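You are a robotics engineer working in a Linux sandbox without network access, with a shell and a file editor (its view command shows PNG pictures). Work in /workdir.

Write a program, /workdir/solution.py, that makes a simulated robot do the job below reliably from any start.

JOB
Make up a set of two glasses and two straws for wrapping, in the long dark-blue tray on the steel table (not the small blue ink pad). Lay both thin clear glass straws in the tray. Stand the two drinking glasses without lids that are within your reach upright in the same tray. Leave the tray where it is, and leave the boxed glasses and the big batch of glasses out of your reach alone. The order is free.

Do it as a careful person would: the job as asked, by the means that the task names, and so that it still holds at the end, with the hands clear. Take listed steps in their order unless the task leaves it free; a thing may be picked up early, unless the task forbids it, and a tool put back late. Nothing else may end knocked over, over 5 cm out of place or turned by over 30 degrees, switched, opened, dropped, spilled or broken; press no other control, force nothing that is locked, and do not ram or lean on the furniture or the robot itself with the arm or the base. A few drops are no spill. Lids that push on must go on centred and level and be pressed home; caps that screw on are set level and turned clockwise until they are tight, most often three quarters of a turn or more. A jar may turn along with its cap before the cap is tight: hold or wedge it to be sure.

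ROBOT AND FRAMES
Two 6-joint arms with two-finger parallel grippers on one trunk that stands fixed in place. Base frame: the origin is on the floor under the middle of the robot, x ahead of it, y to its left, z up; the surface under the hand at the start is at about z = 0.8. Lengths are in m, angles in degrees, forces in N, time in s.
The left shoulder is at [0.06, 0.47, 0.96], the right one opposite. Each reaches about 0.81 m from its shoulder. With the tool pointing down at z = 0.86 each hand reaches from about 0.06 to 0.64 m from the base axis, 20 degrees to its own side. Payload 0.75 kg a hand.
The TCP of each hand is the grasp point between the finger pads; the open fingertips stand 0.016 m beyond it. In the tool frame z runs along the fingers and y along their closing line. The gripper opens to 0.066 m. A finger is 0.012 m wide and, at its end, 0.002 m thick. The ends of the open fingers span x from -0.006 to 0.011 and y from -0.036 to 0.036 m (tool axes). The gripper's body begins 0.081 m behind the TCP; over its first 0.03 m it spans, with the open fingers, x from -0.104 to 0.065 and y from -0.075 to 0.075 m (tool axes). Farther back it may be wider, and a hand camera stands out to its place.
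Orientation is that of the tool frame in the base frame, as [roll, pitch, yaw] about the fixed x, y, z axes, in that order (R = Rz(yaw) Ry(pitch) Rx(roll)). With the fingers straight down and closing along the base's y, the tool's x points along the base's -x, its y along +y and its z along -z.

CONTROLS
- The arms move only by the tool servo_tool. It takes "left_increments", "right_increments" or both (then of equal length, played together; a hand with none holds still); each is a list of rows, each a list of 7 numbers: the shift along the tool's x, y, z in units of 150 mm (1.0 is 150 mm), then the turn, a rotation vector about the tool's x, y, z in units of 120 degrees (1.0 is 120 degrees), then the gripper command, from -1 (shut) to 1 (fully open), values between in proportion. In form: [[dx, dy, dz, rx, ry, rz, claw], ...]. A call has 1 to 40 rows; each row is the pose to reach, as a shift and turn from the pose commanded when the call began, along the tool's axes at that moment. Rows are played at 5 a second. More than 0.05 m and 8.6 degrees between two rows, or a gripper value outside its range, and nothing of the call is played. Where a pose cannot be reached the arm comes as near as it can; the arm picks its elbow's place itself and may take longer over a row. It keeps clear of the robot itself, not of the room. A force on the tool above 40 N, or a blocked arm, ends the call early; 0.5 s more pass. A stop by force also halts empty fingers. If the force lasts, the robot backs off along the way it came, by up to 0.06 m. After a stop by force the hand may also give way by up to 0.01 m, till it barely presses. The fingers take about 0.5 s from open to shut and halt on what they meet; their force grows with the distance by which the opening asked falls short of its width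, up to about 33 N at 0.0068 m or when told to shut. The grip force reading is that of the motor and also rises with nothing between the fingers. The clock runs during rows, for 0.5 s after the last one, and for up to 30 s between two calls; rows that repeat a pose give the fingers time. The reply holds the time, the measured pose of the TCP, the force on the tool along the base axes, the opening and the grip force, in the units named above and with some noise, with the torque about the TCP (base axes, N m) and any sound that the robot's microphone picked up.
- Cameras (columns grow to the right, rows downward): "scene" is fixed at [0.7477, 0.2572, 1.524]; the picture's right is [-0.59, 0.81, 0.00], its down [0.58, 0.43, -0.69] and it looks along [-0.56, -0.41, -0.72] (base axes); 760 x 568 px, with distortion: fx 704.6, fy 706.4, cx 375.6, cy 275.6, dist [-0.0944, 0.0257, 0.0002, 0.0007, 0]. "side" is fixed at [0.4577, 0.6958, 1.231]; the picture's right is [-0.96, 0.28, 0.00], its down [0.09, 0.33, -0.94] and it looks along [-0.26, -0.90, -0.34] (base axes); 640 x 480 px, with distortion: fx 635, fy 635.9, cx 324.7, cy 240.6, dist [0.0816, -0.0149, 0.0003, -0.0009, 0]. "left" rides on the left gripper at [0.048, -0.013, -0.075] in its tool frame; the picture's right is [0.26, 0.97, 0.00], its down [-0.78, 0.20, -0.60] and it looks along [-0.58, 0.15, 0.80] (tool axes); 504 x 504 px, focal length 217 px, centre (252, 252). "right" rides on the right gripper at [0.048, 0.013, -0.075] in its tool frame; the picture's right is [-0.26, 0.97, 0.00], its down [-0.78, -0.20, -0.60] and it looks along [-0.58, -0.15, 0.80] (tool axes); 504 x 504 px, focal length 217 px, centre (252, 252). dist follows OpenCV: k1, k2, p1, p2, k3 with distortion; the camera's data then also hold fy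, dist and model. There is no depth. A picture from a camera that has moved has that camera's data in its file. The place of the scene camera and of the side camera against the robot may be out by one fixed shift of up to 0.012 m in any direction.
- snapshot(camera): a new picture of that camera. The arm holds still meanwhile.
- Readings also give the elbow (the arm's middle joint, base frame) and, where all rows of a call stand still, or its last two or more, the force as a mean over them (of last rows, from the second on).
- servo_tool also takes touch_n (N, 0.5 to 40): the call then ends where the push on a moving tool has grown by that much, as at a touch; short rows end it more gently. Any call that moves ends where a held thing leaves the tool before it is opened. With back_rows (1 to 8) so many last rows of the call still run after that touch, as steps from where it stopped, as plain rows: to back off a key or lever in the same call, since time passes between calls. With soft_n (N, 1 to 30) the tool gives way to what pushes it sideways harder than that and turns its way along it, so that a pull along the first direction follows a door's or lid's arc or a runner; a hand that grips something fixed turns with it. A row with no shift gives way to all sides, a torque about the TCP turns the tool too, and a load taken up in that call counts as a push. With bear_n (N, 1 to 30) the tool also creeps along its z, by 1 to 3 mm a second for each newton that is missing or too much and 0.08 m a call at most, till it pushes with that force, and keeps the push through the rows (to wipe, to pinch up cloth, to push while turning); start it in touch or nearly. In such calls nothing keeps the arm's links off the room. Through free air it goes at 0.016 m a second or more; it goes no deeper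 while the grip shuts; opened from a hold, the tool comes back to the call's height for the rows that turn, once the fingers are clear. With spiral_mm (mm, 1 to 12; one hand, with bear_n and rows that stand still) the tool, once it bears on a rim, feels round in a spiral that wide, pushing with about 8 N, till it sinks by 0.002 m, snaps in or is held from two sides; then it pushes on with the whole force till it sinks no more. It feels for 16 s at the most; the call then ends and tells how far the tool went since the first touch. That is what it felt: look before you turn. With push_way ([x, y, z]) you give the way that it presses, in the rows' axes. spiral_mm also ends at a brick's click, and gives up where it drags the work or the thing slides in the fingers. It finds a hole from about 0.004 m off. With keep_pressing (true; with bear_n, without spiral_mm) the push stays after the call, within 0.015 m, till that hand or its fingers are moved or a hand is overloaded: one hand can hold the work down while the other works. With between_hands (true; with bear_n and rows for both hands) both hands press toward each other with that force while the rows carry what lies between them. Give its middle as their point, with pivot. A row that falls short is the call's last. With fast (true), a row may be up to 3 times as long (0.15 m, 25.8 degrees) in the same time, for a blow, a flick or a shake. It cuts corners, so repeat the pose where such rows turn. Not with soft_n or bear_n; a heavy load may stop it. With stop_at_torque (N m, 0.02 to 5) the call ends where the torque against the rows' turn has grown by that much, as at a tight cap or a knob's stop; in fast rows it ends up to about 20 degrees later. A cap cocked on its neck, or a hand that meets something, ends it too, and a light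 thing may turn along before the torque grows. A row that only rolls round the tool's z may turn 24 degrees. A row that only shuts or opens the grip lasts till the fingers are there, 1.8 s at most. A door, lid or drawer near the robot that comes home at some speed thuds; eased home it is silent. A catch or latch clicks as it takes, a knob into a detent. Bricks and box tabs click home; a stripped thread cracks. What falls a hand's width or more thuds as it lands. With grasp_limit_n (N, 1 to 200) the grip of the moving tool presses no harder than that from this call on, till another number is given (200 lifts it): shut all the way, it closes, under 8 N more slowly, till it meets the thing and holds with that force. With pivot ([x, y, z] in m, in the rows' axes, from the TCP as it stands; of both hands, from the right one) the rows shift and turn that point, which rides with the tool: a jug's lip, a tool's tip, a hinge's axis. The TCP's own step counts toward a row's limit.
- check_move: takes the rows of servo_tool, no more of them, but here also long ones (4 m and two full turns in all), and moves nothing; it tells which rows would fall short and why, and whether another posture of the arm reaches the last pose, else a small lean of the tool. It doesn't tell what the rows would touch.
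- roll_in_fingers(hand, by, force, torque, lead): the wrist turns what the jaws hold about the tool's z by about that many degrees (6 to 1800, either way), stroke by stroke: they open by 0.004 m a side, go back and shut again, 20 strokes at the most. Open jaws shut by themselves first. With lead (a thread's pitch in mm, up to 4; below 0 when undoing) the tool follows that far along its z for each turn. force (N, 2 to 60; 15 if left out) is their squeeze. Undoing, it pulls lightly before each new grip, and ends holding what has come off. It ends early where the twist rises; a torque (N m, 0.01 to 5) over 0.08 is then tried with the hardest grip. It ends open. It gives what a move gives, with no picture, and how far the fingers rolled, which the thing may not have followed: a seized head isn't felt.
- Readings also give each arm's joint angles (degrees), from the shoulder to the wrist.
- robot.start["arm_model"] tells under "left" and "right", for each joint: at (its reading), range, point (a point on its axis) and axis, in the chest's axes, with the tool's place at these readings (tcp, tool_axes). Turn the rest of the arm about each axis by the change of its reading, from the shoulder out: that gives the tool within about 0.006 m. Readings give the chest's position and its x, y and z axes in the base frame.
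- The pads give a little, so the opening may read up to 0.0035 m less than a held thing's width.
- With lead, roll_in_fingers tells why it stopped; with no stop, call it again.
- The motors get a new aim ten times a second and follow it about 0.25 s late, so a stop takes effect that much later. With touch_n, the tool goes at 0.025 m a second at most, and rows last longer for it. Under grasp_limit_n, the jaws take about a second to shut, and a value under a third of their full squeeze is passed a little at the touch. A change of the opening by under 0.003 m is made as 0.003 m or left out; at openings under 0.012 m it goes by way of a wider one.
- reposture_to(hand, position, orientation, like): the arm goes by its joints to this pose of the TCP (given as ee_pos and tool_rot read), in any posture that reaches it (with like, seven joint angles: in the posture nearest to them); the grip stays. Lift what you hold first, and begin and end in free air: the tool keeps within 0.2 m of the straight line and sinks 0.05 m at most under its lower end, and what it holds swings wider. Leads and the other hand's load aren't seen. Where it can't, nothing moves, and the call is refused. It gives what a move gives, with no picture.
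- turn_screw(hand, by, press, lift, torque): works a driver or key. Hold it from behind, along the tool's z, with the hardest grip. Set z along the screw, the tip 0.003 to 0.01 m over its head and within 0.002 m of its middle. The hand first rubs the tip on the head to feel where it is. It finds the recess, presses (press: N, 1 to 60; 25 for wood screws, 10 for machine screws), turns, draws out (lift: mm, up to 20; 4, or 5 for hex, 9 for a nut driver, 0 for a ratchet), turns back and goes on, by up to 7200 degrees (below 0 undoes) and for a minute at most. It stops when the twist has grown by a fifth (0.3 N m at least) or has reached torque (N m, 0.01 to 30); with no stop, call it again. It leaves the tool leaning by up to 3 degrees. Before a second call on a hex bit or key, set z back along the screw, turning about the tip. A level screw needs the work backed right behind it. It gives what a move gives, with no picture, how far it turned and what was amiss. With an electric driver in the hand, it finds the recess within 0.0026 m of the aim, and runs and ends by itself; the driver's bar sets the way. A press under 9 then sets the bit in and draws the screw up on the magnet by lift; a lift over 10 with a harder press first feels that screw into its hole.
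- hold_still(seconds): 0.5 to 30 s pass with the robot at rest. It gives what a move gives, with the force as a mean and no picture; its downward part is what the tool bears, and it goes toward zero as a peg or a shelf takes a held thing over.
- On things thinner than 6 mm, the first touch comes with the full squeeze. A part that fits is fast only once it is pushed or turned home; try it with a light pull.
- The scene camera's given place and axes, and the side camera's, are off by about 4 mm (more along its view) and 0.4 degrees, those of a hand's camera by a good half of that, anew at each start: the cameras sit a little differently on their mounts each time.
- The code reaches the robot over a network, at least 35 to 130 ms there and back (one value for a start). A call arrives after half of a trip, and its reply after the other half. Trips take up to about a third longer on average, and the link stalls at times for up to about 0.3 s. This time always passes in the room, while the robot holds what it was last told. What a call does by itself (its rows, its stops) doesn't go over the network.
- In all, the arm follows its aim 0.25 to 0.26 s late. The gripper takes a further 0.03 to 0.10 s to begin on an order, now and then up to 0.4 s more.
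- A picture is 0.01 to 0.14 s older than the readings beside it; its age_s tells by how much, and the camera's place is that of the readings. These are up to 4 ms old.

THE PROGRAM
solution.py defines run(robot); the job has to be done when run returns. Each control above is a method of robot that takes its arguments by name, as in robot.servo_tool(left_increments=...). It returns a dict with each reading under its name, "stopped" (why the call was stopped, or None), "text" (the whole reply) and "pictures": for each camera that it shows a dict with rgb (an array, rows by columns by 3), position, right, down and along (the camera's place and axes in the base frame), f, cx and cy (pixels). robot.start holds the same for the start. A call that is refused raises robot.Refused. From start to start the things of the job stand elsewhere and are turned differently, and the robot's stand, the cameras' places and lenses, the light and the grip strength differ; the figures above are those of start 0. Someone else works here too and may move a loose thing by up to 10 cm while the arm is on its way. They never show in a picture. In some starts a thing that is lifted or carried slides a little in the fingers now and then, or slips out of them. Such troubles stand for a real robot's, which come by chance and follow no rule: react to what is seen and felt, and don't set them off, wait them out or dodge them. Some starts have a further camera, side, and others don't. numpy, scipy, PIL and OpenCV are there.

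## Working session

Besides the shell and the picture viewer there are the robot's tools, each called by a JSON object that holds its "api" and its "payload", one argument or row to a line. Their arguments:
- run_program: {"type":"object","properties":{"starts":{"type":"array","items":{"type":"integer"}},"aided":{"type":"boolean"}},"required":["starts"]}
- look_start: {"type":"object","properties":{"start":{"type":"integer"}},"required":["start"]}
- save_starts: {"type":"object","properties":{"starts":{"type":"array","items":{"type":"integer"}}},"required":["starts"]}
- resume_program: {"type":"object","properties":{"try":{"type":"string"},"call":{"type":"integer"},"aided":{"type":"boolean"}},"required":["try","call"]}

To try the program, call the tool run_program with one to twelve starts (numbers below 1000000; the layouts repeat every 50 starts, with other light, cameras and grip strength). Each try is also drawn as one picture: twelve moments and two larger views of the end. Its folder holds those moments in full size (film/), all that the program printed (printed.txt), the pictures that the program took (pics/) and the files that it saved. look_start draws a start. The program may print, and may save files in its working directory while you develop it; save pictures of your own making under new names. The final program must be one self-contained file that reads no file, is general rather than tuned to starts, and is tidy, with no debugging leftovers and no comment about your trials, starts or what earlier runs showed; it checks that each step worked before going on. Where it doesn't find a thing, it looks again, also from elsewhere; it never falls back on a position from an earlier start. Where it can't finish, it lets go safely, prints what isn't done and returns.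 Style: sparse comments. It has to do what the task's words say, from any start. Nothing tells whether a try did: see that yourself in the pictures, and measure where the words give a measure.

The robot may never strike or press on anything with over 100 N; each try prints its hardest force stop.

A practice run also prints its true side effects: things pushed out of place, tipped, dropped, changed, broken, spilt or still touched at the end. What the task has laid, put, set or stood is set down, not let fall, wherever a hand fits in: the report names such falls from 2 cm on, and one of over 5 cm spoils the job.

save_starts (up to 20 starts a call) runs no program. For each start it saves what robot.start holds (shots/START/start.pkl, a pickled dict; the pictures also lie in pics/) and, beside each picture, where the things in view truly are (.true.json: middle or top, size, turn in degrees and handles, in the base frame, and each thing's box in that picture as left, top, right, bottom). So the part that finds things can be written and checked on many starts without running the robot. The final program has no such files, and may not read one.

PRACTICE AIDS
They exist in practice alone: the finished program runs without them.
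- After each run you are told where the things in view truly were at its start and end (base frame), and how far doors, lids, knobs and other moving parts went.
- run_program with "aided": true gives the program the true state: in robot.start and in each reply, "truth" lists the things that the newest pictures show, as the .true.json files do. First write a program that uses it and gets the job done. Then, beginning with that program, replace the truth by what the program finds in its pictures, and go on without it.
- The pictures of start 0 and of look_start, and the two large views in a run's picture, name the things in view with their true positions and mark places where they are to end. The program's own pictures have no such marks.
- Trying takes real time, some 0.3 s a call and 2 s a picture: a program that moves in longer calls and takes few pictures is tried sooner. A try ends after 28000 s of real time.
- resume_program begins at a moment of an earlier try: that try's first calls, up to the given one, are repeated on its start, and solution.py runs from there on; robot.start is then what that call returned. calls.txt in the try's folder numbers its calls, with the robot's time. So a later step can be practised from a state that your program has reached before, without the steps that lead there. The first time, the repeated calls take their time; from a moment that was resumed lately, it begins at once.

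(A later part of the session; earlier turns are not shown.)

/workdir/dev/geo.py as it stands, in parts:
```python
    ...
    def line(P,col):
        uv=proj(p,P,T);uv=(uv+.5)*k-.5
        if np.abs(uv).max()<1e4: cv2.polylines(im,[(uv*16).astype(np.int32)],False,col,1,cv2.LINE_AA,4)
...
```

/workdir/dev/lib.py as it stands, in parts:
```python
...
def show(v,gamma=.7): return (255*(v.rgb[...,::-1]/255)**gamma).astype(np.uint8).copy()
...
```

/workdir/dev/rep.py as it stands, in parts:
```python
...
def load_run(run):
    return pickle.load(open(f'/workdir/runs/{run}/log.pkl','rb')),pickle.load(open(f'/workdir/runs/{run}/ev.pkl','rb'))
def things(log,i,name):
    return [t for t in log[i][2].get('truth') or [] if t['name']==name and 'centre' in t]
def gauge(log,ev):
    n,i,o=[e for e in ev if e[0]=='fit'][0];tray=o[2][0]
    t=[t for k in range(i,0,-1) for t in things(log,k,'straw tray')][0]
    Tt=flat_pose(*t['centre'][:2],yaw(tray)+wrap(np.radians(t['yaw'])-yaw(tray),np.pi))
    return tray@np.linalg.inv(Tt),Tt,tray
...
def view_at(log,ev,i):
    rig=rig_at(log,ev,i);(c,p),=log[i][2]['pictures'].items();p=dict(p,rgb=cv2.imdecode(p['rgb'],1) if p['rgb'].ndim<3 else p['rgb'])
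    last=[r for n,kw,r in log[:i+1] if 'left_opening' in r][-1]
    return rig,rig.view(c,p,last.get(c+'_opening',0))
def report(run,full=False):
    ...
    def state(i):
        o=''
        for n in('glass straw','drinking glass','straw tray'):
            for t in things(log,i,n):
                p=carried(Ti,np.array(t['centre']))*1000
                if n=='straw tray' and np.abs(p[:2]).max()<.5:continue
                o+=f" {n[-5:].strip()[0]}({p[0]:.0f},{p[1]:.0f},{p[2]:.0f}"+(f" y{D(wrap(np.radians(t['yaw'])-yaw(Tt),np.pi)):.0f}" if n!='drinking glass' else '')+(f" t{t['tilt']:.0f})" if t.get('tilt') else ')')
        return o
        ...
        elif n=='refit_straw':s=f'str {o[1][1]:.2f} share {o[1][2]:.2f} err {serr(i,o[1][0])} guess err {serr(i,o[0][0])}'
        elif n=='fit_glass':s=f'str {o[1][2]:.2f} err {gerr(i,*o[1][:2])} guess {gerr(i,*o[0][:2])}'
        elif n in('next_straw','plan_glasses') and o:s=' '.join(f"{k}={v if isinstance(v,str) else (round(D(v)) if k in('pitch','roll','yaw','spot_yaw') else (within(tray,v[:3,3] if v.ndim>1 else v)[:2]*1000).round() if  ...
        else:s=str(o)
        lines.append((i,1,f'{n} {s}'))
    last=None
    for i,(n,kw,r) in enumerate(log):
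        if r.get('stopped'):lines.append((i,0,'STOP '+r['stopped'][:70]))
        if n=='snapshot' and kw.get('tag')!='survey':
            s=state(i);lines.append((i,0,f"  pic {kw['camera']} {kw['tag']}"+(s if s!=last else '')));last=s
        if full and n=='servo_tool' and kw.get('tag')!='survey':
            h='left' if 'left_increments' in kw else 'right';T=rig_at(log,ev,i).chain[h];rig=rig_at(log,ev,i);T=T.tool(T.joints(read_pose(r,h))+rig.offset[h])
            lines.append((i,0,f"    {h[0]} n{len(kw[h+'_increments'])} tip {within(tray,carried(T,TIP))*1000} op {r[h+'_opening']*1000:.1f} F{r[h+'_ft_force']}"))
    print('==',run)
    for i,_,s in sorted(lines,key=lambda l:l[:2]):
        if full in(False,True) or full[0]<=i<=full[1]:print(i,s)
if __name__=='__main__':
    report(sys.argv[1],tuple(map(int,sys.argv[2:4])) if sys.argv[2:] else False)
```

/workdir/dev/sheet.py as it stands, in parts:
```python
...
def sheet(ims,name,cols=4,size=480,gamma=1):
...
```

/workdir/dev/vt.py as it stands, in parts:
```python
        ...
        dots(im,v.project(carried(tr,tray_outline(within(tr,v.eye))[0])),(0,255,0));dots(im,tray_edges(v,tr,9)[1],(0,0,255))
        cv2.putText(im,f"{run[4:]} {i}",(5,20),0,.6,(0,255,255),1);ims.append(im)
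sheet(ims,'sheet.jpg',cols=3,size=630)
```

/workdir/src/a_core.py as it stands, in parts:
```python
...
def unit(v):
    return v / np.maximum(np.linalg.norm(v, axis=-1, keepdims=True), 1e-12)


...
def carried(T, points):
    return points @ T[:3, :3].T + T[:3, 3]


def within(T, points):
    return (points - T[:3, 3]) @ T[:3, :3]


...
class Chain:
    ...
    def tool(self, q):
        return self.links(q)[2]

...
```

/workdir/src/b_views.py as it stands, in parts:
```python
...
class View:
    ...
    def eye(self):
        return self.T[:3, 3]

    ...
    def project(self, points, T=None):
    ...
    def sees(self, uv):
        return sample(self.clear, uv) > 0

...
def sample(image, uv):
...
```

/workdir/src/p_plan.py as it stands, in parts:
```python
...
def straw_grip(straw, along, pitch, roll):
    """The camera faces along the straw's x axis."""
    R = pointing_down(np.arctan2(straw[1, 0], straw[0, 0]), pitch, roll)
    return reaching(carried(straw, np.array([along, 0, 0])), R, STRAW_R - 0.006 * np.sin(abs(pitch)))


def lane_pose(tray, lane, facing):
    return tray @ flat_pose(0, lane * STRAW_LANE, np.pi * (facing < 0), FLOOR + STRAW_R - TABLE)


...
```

```bash
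cd /workdir/dev; for s in 1 20; do python rep.py 011_start$s | grep -v 'pic s[ci]' | cut -c1-170; done
```

```text
== 011_start1
40 fit 18 learn=True share 0.86 d[0. 0.]
40 find_glasses 0.45 [-173.6  167.3] 0.39 [176.7  56.1]
40 find_straws 0.39 [ -1.8 169.5] 0.40 [ 28.2 132.5]
40 next_straw cost=1.627 arm=right straw=[ 28. 133.] along=-0.05 pitch=10 roll=0 aperture=0.032 lane=-1 facing=1
42   pic right confirm_straw s(-0,170,4 y0) s(31,132,4 y-3) g(175,56,74) g(-174,169,74)
42 refit_straw str 0.52 share 0.77 err [-4 -0.1 -0.4] guess err [3 -0.4 -0.6]
50   pic right confirm_straw s(-0,170,4 y0) s(-6,-13,46 y-1 t7) g(175,56,74) g(-174,169,74)
50 fit 1 learn=False share 0.79 d[1.6 0.2]
50 tray_from [ 0.3 -1.6] 0.3
61   pic right confirm_laid s(-0,170,4 y0) s(-3,-43,8 y1 t30) g(175,56,74) g(-174,169,74) t(0,1,11 y0)
63 next_straw cost=3.338 arm=left straw=[ -2. 170.] along=-0.03 pitch=10 roll=0 aperture=0.032 lane=1 facing=-1
66   pic left confirm_straw
66 refit_straw str 0.28 share 0.77 err [-8 -0.1 0.3] guess err [-2 -0.5 0.7]
74   pic left confirm_straw s(12,11,41 y1 t6) s(-3,-43,8 y1 t30) g(175,56,74) g(-174,169,74) t(0,1,11 y0)
74 fit 1 learn=False share 0.41 d[ 2.8 -0. ]
74 tray_from [-0.  -2.8] -0.0
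84   pic left confirm_laid s(10,31,8 y0 t144) s(-4,-44,8 y1 t31) g(175,56,74) g(-174,169,74) t(-1,0,11 y0)
86 plan_glasses cost=2.298 arm=left rim=[177.  56.] spot=[41.  0.] pitch=15 yaw=-38 spot_yaw=-75
89   pic left confirm_glass
89 fit_glass str 0.66 err [ 0.  -2.  -1.7] t0.1/0 guess [ 0.1 -1.7 -1. ] t0.0/0
96   pic left confirm_glass s(10,31,8 y0 t144) s(-4,-44,8 y1 t31) g(175,56,105) g(-174,169,74) t(-1,0,11 y0)
96 fit_glass str 0.58 err [ 0.2 -1.4 -3.1] t0.6/0 guess [ 1.6 -2.5 -0.1] t0.2/0
98   pic left held_glass s(10,31,8 y0 t144) s(-4,-44,8 y1 t31) g(40,0,106) g(-174,169,74) t(-1,0,11 y0)
98 fit_glass str 0.34 err [ 1.3 -3.  -4.7] t0.4/0 guess [ 0.8 -2.5 -3.3] t0.3/0
98 fit 1 learn=False share 0.55 d[-0.7  1.4]
98 tray_from [1.4 0.5] -0.0
100   pic left tray_from s(9,37,8 y3 t132) s(-4,-44,8 y1 t31) g(40,-1,81 t1) g(-174,169,74) t(-1,0,11 y0)
100 fit_glass str 0.40 err [ 1.1 -2.4 -3.9] t0.4/1 guess [ 1.1 -2.4 -4.6] t0.2/1
100 fit 1 learn=False share 0.63 d[-1.1  1.9]
100 tray_from [1.8 0.9] -0.4
107   pic left confirm_glass s(9,38,8 y3 t114) s(-4,-44,8 y1 t31) g(37,-2,78) g(-174,169,74) t(-1,0,11 y0)
107 fit_glass str 0.66 err [ 0.4 -0.8 -2.9] t0.8/0 guess [ 2.7 -5.6 -0. ] t0.0/0
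107 plan_glasses cost=2.999 arm=right rim=[-174.  167.] spot=[-54.  -0.] pitch=20 yaw=54 spot_yaw=62
110   pic right confirm_glass
110 fit_glass str 0.65 err [-2.3 -0.4 -0.8] t0.3/0 guess [-1.7 -0.4 -1. ] t0.0/0
117   pic right confirm_glass s(9,38,8 y3 t114) s(-4,-44,8 y1 t31) g(37,-2,78) g(-175,170,103 t1) t(-1,0,11 y0)
117 fit_glass str 0.47 err [-3.3 -1.2 -0.4] t0.7/1 guess [-2.8 -0.4 -0.8] t0.8/1
119   pic right held_glass s(9,38,8 y3 t114) s(-4,-44,8 y1 t31) g(37,-2,78) g(-56,4,111 t1) t(-1,0,11 y0)
119 fit_glass str 0.43 err [-1.9 -0.4 -1.1] t1.4/1 guess [-3.1 -1.3  1.1] t0.4/1
119 fit 1 learn=False share 0.65 d[ 0.7 -1.1]
119 tray_from [-0.8 -0.7] -0.1
122   pic right tray_from s(9,39,8 y3 t96) s(-4,-44,8 y1 t31) g(37,-2,78) g(-55,2,84 t1) t(-1,0,11 y0)
122 fit_glass str 0.42 err [-2.5 -0.9 -1.2] t0.2/1 guess [-2.6 -1.  -1. ] t0.3/1
122 fit 1 learn=False share 0.67 d[ 1.4 -0.6]
122 tray_from [-0.5 -1.3] -0.0
129   pic right confirm_glass s(9,40,8 y3 t77) s(-4,-44,8 y1 t31) g(37,-2,78) g(-52,-1,78) t(-1,0,11 y0)
129 fit_glass str 0.60 err [-2.9 -0.5 -0. ] t0.2/0 guess [-0.3  2.9 -0. ] t0.0/0
166 trouble the tray was not found
== 011_start20
40 fit 18 learn=True share 0.86 d[0. 0.]
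40 find_glasses 0.49 [-131.7  126.9] 0.44 [234.9 239.1]
40 find_straws 0.50 [ 70.9 161. ] 0.45 [ 46.6 252.2]
40 next_straw cost=1.872 arm=right straw=[ 71. 161.] along=-0.05 pitch=10 roll=0 aperture=0.032 lane=-1 facing=1
42   pic right confirm_straw s(40,250,4 y24) s(64,163,4 y6) g(235,240,74) g(-132,127,74)
42 refit_straw str 0.69 share 0.40 err [-13 0.3 1.4] guess err [-7 2.3 1.4]
48 STOP stopped in row 8 (right hand): the held thing left the tool; the comma
48 trouble the right arm was stopped: stopped in row 8 (right hand): the held thing left the tool; the commanded pose is now the measured one
88 fit 18 learn=False share 0.86 d[-0.2 -0.3]
88 find_glasses 0.48 [-131.2  127.7] 0.46 [234.2 238.9]
88 find_straws 0.43 [ 37.8 248.2] 0.39 [47.9 78.4]
88 next_straw cost=2.323 arm=right straw=[ 38. 248.] along=-0.05 pitch=10 roll=0 aperture=0.032 lane=-1 facing=1
90   pic right confirm_straw s(40,250,4 y24) s(35,81,4 y-11 t2) g(235,240,74) g(-132,127,74)
90 refit_straw str 0.50 share 0.77 err [-3 2.6 0.8] guess err [3 1.3 -0.0]
98   pic right confirm_straw s(-6,-19,38 y-1 t9) s(35,81,4 y-11 t2) g(235,240,74) g(-132,127,74)
98 fit 1 learn=False share 0.84 d[ 0.2 -1. ]
98 tray_from [-0.8 -0.5] 0.1
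106   pic right confirm_laid s(-4,-48,8 y0 t32) s(36,84,4 y-10 t40) g(235,240,74) g(-132,127,74) t(-1,-0,11 y1)
108 next_straw cost=9.55 arm=right straw=[48. 78.] along=0 pitch=20 roll=-12 aperture=0.02 lane=1 facing=1
111   pic right confirm_straw
111 refit_straw str 0.31 share 0.29 err [-15 0.9 1.7] guess err [-13 3.8 -1.3]
119   pic right confirm_straw s(-4,-48,8 y0 t32) s(-14,12,39 y0 t10) g(235,240,74) g(-132,127,74) t(-1,-0,11 y1)
119 fit 1 learn=False share 0.74 d[ 0.1 -0.9]
119 tray_from [-0.7 -0.5] 0.4
128   pic right confirm_laid s(-4,-48,8 y0 t33) s(-13,41,8 y1 t30) g(235,240,74) g(-132,127,74) t(1,-2,11 y1)
130 plan_glasses cost=6.013 arm=left rim=[234. 239.] spot=[54.  0.] pitch=30 yaw=-34 spot_yaw=-59
133   pic left confirm_glass
133 fit_glass str 0.57 err [ 0.1  0.2 -0.4] t0.4/0 guess [-1.1  1.5 -1. ] t0.0/0
142   pic left confirm_glass s(-4,-48,8 y0 t33) s(-13,41,8 y1 t30) g(236,242,104 t1) g(-132,127,74) t(1,-2,11 y1)
142 fit_glass str 0.48 err [0.7 0.2 0.1] t1.3/1 guess [-0.3  1.4 -0.6] t0.4/1
144   pic left held_glass s(-4,-48,8 y0 t33) s(-13,41,8 y1 t30) g(52,-4,109 t3) g(-132,127,74) t(1,-2,11 y1)
144 fit_glass str 0.36 err [ 1.2 -0.2 -2.6] t3.5/3 guess [ 2.6 -3.6 -0.5] t0.2/3
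144 fit 1 learn=False share 0.61 d[0.5 0.4]
144 tray_from [ 0.7 -0.4] 0.5
146   pic left tray_from s(-4,-48,8 y0 t33) s(-13,41,8 y1 t30) g(55,-2,90 t1) g(-132,127,74) t(1,-2,11 y1)
146 fit_glass str 0.43 err [ 0.5  0.8 -0.6] t0.5/1 guess [ 0.8  0.7 -1.9] t0.4/1
146 fit 1 learn=False share 0.65 d[0.1 0.4]
146 tray_from [ 0.5 -0.1] 0.5
147 STOP stopped in row 5 (left hand): the force on the tool passed its limit a
150   pic left confirm_glass s(-4,-48,8 y0 t33) s(-13,41,8 y1 t30) g(57,-0,78) g(-132,127,74) t(1,-2,11 y1)
150 fit_glass str 0.65 err [-0.4 -0.2 -0.7] t0.5/0 guess [ 1.4  1.7 -0. ] t0.0/0
150 plan_glasses cost=2.764 arm=right rim=[-131.  128.] spot=[-55.   0.] pitch=15 yaw=50 spot_yaw=57
154   pic right confirm_glass
154 fit_glass str 0.68 err [ 0.4 -0.2 -0.4] t0.1/0 guess [-0.  -0.7 -1. ] t0.0/0
161   pic right confirm_glass s(-4,-48,8 y0 t33) s(-13,41,8 y1 t30) g(57,-0,78) g(-133,123,103 t4) t(1,-2,11 y1)
161 fit_glass str 0.54 err [-2.  -0.7  0.9] t4.1/4 guess [ 6.1 -0.2 -0.3] t0.7/4
163   pic right held_glass s(-4,-48,8 y0 t33) s(-13,41,8 y1 t30) g(57,-0,78) g(-57,5,110 t1) t(1,-2,11 y1)
163 fit_glass str 0.49 err [ 0.7 -0.4 -0.6] t0.5/1 guess [-1.5 -0.5  1.9] t0.4/1
163 fit 1 learn=False share 0.60 d[ 1.8 -0.3]
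163 tray_from [ 0.3 -1.6] 0.1
166   pic right tray_from s(-4,-48,8 y0 t33) s(-13,41,8 y1 t30) g(57,-0,78) g(-51,-4,92 t3) t(1,-2,11 y1)
166 fit_glass str 0.51 err [ 0.8  0.1 -0.1] t2.9/3 guess [ 1.1  2.7 -1. ] t0.5/3
166 fit 1 learn=False share 0.62 d[ 2.2 -0.5]
166 tray_from [ 0.1 -2.1] -0.1
171   pic right confirm_glass s(-4,-48,8 y0 t33) s(-13,41,8 y1 t30) g(57,-0,78) g(-55,-2,78) t(1,-2,11 y1)
171 fit_glass str 0.63 err [-0.3 -0.4 -0.1] t0.2/0 guess [-0.1 -0.8 -0. ] t0.0/0
```

View /workdir/runs/011_start20/film.png

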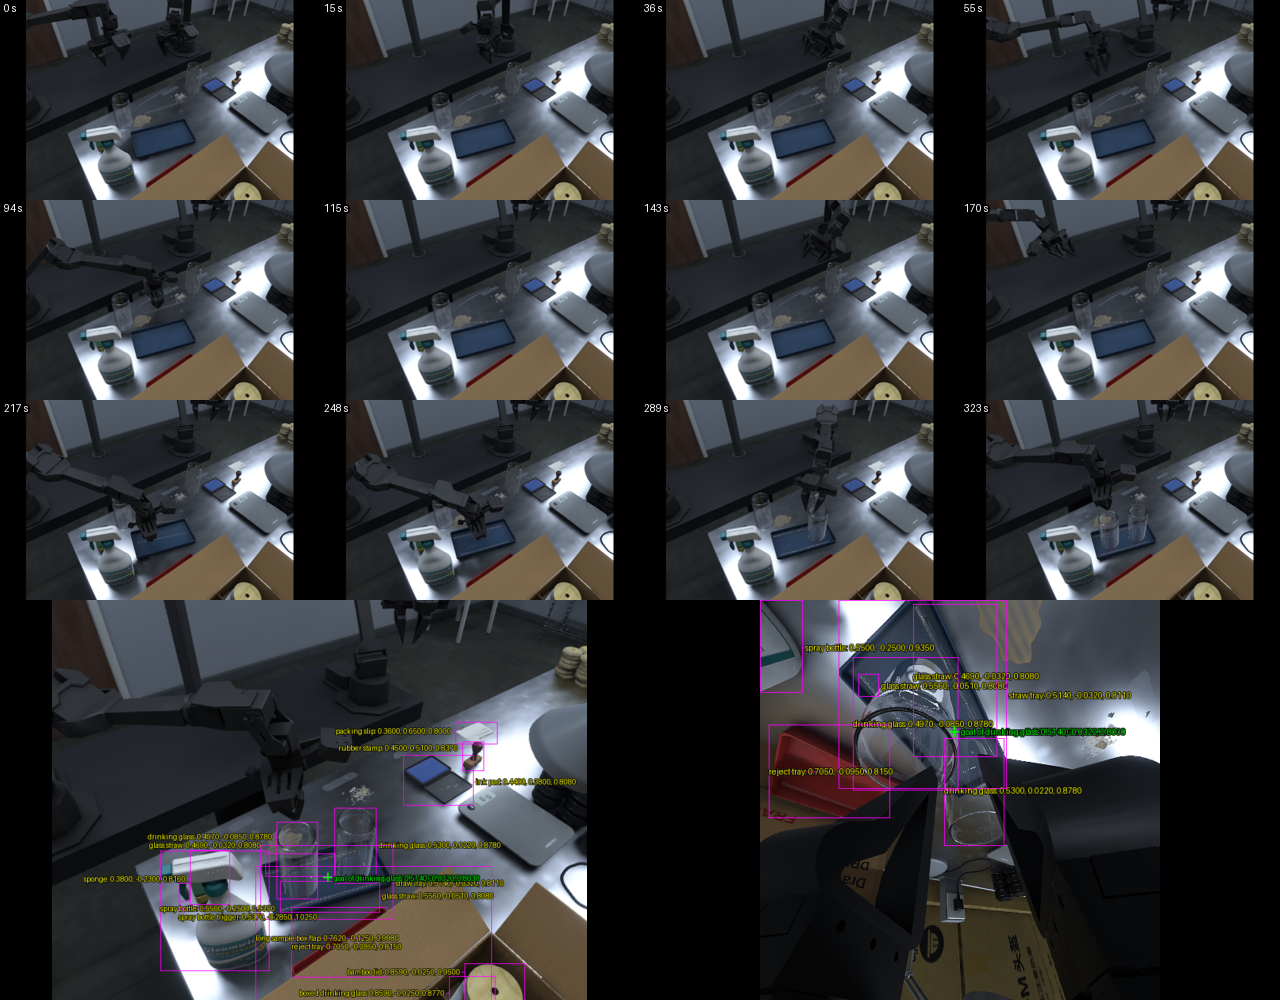

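```bash
cd /workdir/dev; python rep.py 011_start1 67 84 | cut -c1-150;  python rep.py 011_start20 43 49| cut -c1-150; python rep.py 011_start20 145 150| cut -c1-150; for s in 6 22; do python rep.py 011_start$s | grep -E 'refit|confirm_laid|next_str|tray_from \[|pic .* confirm_straw' | grep -v 'pic s[ci]'| cut -c1-130; done; cat > ph.py <<'E'
from rep import *
tag=sys.argv[1];ims=[]
for run in sys.argv[4:]:
    log,ev=load_run(run)
    for i,(n,kw,r) in enumerate(log):
        if n=='snapshot' and kw.get('tag')=='x'+tag and kw['camera']=='scene':
            for k in (i-1,i,i+1)[:int(sys.argv[2])]:
                rig,v=view_at(log,ev,k);im=show(v)
                if k>=i:
                    c=v.project(gauge(log,ev)[2][:3,3]).astype(int);im=np.pad(im,((200,200),(200,200),(0,0)))[c[1]+50:c[1]+350,c[0]+50:c[0]+350].copy()
                cv2.putText(im,f"{run[4:]} {k}",(5,20),0,.5,(0,255,255),1);ims.append(im)
sheet(ims,'sheet.jpg',cols=int(sys.argv[3]),size=1890//int(sys.argv[3]))
E
python ph.py held_along 2 4 011_start1 011_start6 011_start20
```

```text
== 011_start1
67     l n2 tip [ 19.9 169.   26.8] op 31.9 F[-7.4, 13.2, 0.5]
68     l n2 tip [ 21.  169.4  25.7] op 31.9 F[5.4, -7.6, 1.2]
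69     l n5 tip [ 22.4 169.6   7.4] op 31.9 F[-0.5, 1.1, 4.0]
70     l n5 tip [ 21.6 169.4   2.6] op 31.9 F[1.6, 0.8, 17.1]
71     l n6 tip [ 20.2 171.3   2.6] op 6.8 F[-8.1, 11.8, 12.0]
72     l n6 tip [ 22.7 168.4  34. ] op 6.8 F[-0.9, -0.9, -9.0]
73     l n11 tip [31.2 11.8 40.2] op 6.8 F[-20.4, 17.2, -1.2]
74   pic left confirm_straw s(12,11,41 y1 t6) s(-3,-43,8 y1 t30) g(175,56,74) g(-174,169,74) t(0,1,11 y0)
74 fit 1 learn=False share 0.41 d[ 2.8 -0. ]
74 tray_from [-0.  -2.8] -0.0
75   pic scene xheld_along s(12,11,41 y0 t6) s(-3,-43,8 y1 t30) g(175,56,74) g(-174,169,74) t(0,1,11 y0)
76   pic side xheld_along
77     l n9 tip [29.9 41.7 33.8] op 6.8 F[-23.9, 18.8, -0.6]
78     l n6 tip [30.4 42.5 10.4] op 6.8 F[-13.0, 9.7, 1.5]
79     l n2 tip [27.4 40.7 17.4] op 6.8 F[-2.3, 2.5, -7.9]
80     l n2 tip [30.2 41.6 14.6] op 6.8 F[-0.9, 1.3, -7.1]
81     l n5 tip [29.5 41.4  8.4] op 6.8 F[-0.3, 2.1, 7.8]
82     l n4 tip [28.7 41.5  9.7] op 13.3 F[7.6, -5.5, 1.6]
83     l n11 tip [28.3 14.1 60.9] op 13.7 F[22.5, -20.1, -0.9]
84   pic left confirm_laid s(10,31,8 y0 t144) s(-4,-44,8 y1 t31) g(175,56,74) g(-174,169,74) t(-1,0,11 y0)
== 011_start20
43     r n2 tip [ 27.3 159.5  24.8] op 31.8 F[-14.4, -25.0, -0.9]
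44     r n5 tip [ 28.1 159.2   8.4] op 31.8 F[1.4, 3.4, 5.0]
45     r n5 tip [ 27.8 159.2   0.1] op 32.2 F[8.9, 14.2, 12.9]
46     r n6 tip [ 28.3 159.6   0.3] op 6.6 F[-2.2, -5.2, 9.6]
47     r n6 tip [ 27.3 159.8  35.8] op 6.6 F[-0.4, -0.2, -8.4]
48 STOP stopped in row 8 (right hand): the held thing left the tool; the comma
48     r n17 tip [-6.6 53.  39.7] op 0.0 F[-11.6, -13.6, -2.2]
48 trouble the right arm was stopped: stopped in row 8 (right hand): the held thing left the tool; the commanded pose is now the measured one
49     r n4 tip [-5.6 53.  39.9] op 24.1 F[8.8, 12.4, 1.7]
== 011_start20
145     l n6 tip [ 28.2  13.  144.6] op 4.6 F[-23.3, 22.0, -7.9]
146   pic left tray_from s(-4,-48,8 y0 t33) s(-13,41,8 y1 t30) g(55,-2,90 t1) g(-132,127,74) t(1,-2,11 y1)
146 fit_glass str 0.43 err [ 0.5  0.8 -0.6] t0.5/1 guess [ 0.8  0.7 -1.9] t0.4/1
146 fit 1 learn=False share 0.65 d[0.1 0.4]
146 tray_from [ 0.5 -0.1] 0.5
147 STOP stopped in row 5 (left hand): the force on the tool passed its limit a
147     l n6 tip [ 30.2  13.2 136.5] op 4.6 F[-23.0, 22.8, -9.5]
148     l n4 tip [ 29.9  12.4 134.5] op 25.5 F[3.6, -4.4, 0.7]
149     l n8 tip [ 29.2  12.6 195.2] op 25.5 F[-22.9, 22.9, -8.8]
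150   pic left confirm_glass s(-4,-48,8 y0 t33) s(-13,41,8 y1 t30) g(57,-0,78) g(-132,127,74) t(1,-2,11 y1)
150 fit_glass str 0.65 err [-0.4 -0.2 -0.7] t0.5/0 guess [ 1.4  1.7 -0. ] t0.0/0
150 plan_glasses cost=2.764 arm=right rim=[-131.  128.] spot=[-55.   0.] pitch=15 yaw=50 spot_yaw=57
40 next_straw cost=3.409 arm=left straw=[ 10. 173.] along=-0.03 pitch=0 roll=0 aperture=0.032 lane=-1 facing=1
42   pic left confirm_straw s(79,241,4 y1) s(6,176,4 y-25) g(151,115,74) g(-152,226,74)
42 refit_straw str 0.44 share 0.60 err [-1 0.7 -0.0] guess err [-5 0.6 1.3]
50   pic left confirm_straw s(79,241,4 y1) s(2,-13,42 y1 t6) g(151,115,74) g(-152,226,74)
50 tray_from [ 0.3 -1.2] 0.2
58   pic left confirm_laid s(79,241,4 y1) s(-0,-47,8 y1 t30) g(151,115,74) g(-152,226,74) t(-1,-2,11 y1)
60 next_straw cost=10.726 arm=left straw=[ 80. 240.] along=-0.03 pitch=0 roll=0 aperture=0.02 lane=1 facing=-1
63   pic left confirm_straw
63 refit_straw str 0.39 share 0.33 err [10 -1.8 0.4] guess err [1 -0.7 0.4]
71   pic left confirm_straw s(-11,13,40 y0 t7) s(-0,-47,8 y1 t30) g(151,115,74) g(-152,226,74) t(-1,-2,11 y1)
71 tray_from [-0.  -0.9] 0.4
80   pic left confirm_laid s(-12,44,8 y1 t30) s(-1,-48,8 y2 t32) g(151,115,74) g(-152,226,74) t(-2,-3,11 y1)
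93 tray_from [-2.1 -2.3] 0.9
96 tray_from [-1.8 -2.3] 0.7
111 tray_from [-1.7 -1.7] 0.6
114 tray_from [-1.5 -2. ] 0.6
40 next_straw cost=0.015 arm=left straw=[-54. 144.] along=-0.05 pitch=10 roll=0 aperture=0.032 lane=-1 facing=-1
42   pic left confirm_straw s(-51,145,4 y-1) s(-25,89,4 y-3) g(199,165,74) g(-214,93,74)
42 refit_straw str 0.42 share 0.77 err [1 -1.2 -0.0] guess err [-3 -0.8 -0.6]
50   pic left confirm_straw s(-1,-12,43 y0 t7) s(-25,89,4 y-3) g(199,165,74) g(-214,93,74)
50 tray_from [-1.5 -0.1] 0.3
62   pic left confirm_laid s(-1,-42,8 y0 t30) s(-25,89,4 y-3) g(199,165,74) g(-214,93,74) t(0,2,11 y0)
64 next_straw cost=0.754 arm=left straw=[-34.  89.] along=-0.05 pitch=10 roll=12 aperture=0.032 lane=1 facing=-1
67   pic left confirm_straw
67 refit_straw str 0.52 share 0.77 err [-8 -1.3 -0.2] guess err [-9 -0.3 -0.2]
74   pic left confirm_straw s(-1,-42,8 y0 t30) s(10,14,41 y0 t22) g(199,165,74) g(-214,93,74) t(0,2,11 y0)
74 tray_from [-1.4 -1.1] 0.2
82   pic left confirm_laid s(-2,-43,8 y0 t32) s(7,47,8 y0 t30) g(199,165,74) g(-214,93,74) t(-1,0,11 y0)
94 tray_from [-0.4  0.7] -0.0
99 tray_from [-0.1  0.5] 0.0
116 tray_from [-0.7 -0.7] -0.1
119 tray_from [-0.6 -0.6] -0.1
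```

View /workdir/dev/sheet.jpg

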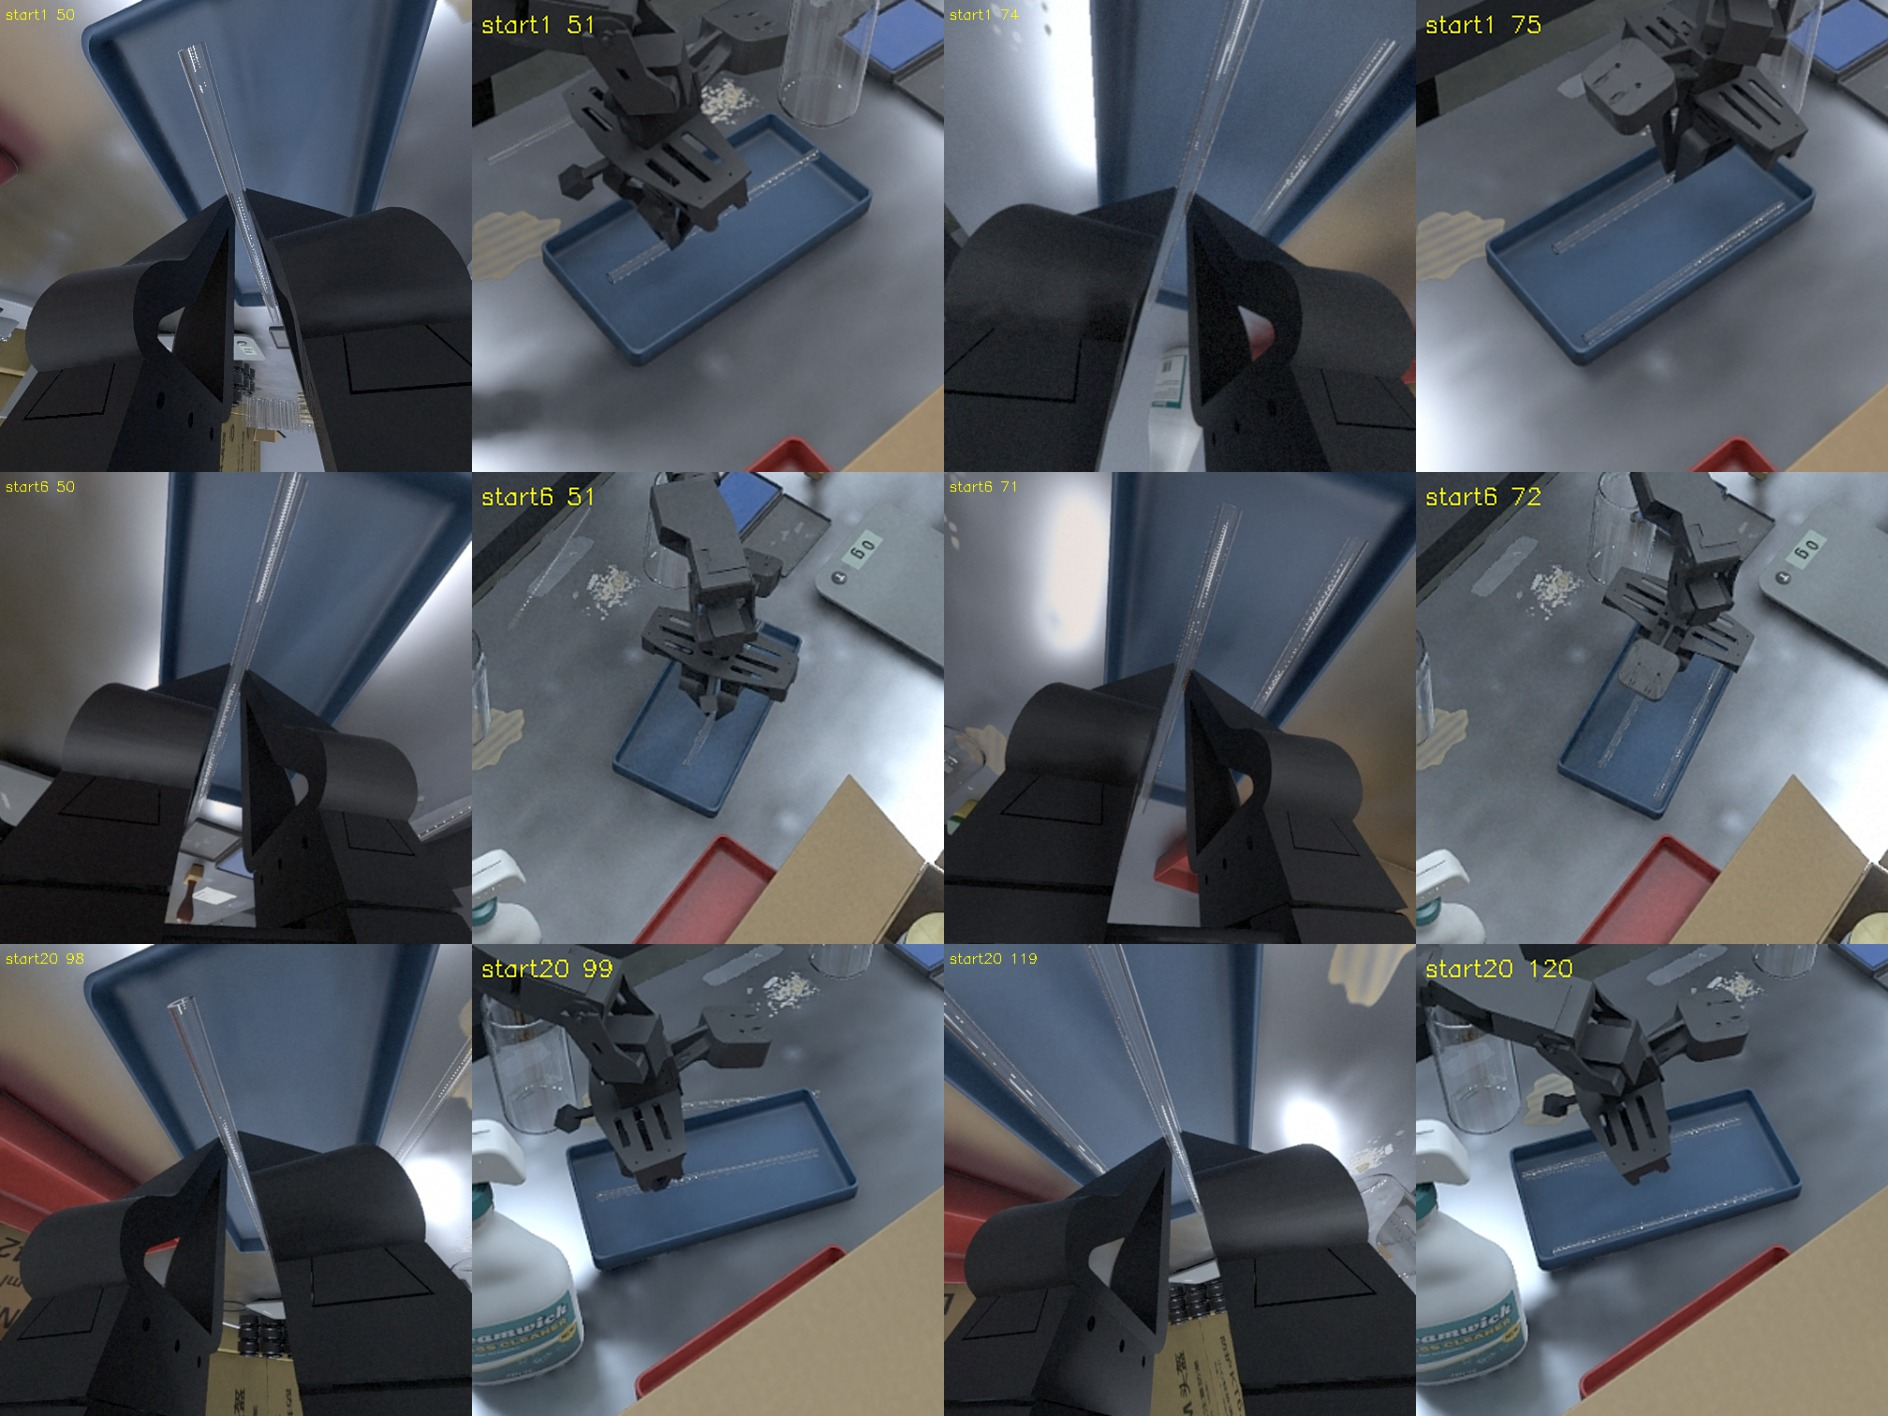

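```bash
cd /workdir/dev; cat > st.py <<'E'
from rep import *
def cases(runs,tag='held_along'):
    for run in runs:
        log,ev=load_run(run);G,Tt,tray=gauge(log,ev)
        for i,(n,kw,r) in enumerate(log):
            if n=='snapshot' and kw.get('tag')=='x'+tag and kw['camera']=='scene':
                plan=[e[2] for e in ev if e[0]=='next_straw' and e[1]<i][-1]
                V=[view_at(log,ev,k)[1] for k in(i-1,i,i+1)]
                held=np.linalg.inv(straw_grip(np.eye(4),plan['along'],plan['pitch'],0));S=V[0].tool@held
                tr=[e[2][2][0] for e in ev if e[0]=='fit' and e[1]<i and e[2][0]>1][-1]
                if tag!='held_along':S=lane_pose(tr,plan['lane'],plan['facing'])
                t=min([t for k in(i-1,i,i+1) for t in things(log,k,'glass straw')],key=lambda t:np.linalg.norm(carried(G,np.array(t['centre']))-S[:3,3]))
                yield f'{run[4:]} {i}',V,S,within(S,carried(G,np.array(t['centre']))),tr,plan,t,G
if __name__=='__main__':
    rows=[]
    for name,V,S,true,tr,plan,t,G in cases(sys.argv[1:]):
        row=[]
        for v in V:
            s=np.arange(-.14,.14,.0005);c=np.arange(-.016,.016,.0005);axis=carried(S,np.c_[s,0*s,0*s]);side=unit(np.cross(S[:3,0],v.eye-S[:3,3]))
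            uv=v.project(axis[None]+c[:,None,None]*side);im=(255*(sample(v.rgb,uv)[...,::-1]/255)**.7*(.5+.5*v.sees(uv))[...,None]).astype(np.uint8).copy()
            for e in(-.1,.1):x=int((true[0]+e+.14)/.0005);cv2.line(im,(x,0),(x,10),(0,255,0))
            cv2.putText(im,name,(200,12),0,.4,(0,255,255),1);row.append(np.pad(im,((2,2),(2,2),(0,0))))
        rows.append(np.hstack(row));print(name,true*1000)
    cv2.imwrite('sheet.jpg',np.vstack(rows),[1,95])
E
python st.py 011_start1 011_start6 011_start20 011_start22
```

```text
start1 51 [-6.1  2.3  2.1]
start1 75 [-9.8  0.7 -2.2]
start6 51 [0.9 0.  0.1]
start6 72 [ 9.6 -2.1 -0.9]
start20 99 [-2.6 -1.1 -3.1]
start20 120 [-11.6  -1.4  -0.4]
start22 51 [2.  0.3 1. ]
start22 75 [-8.5 -0.5 -1. ]
```

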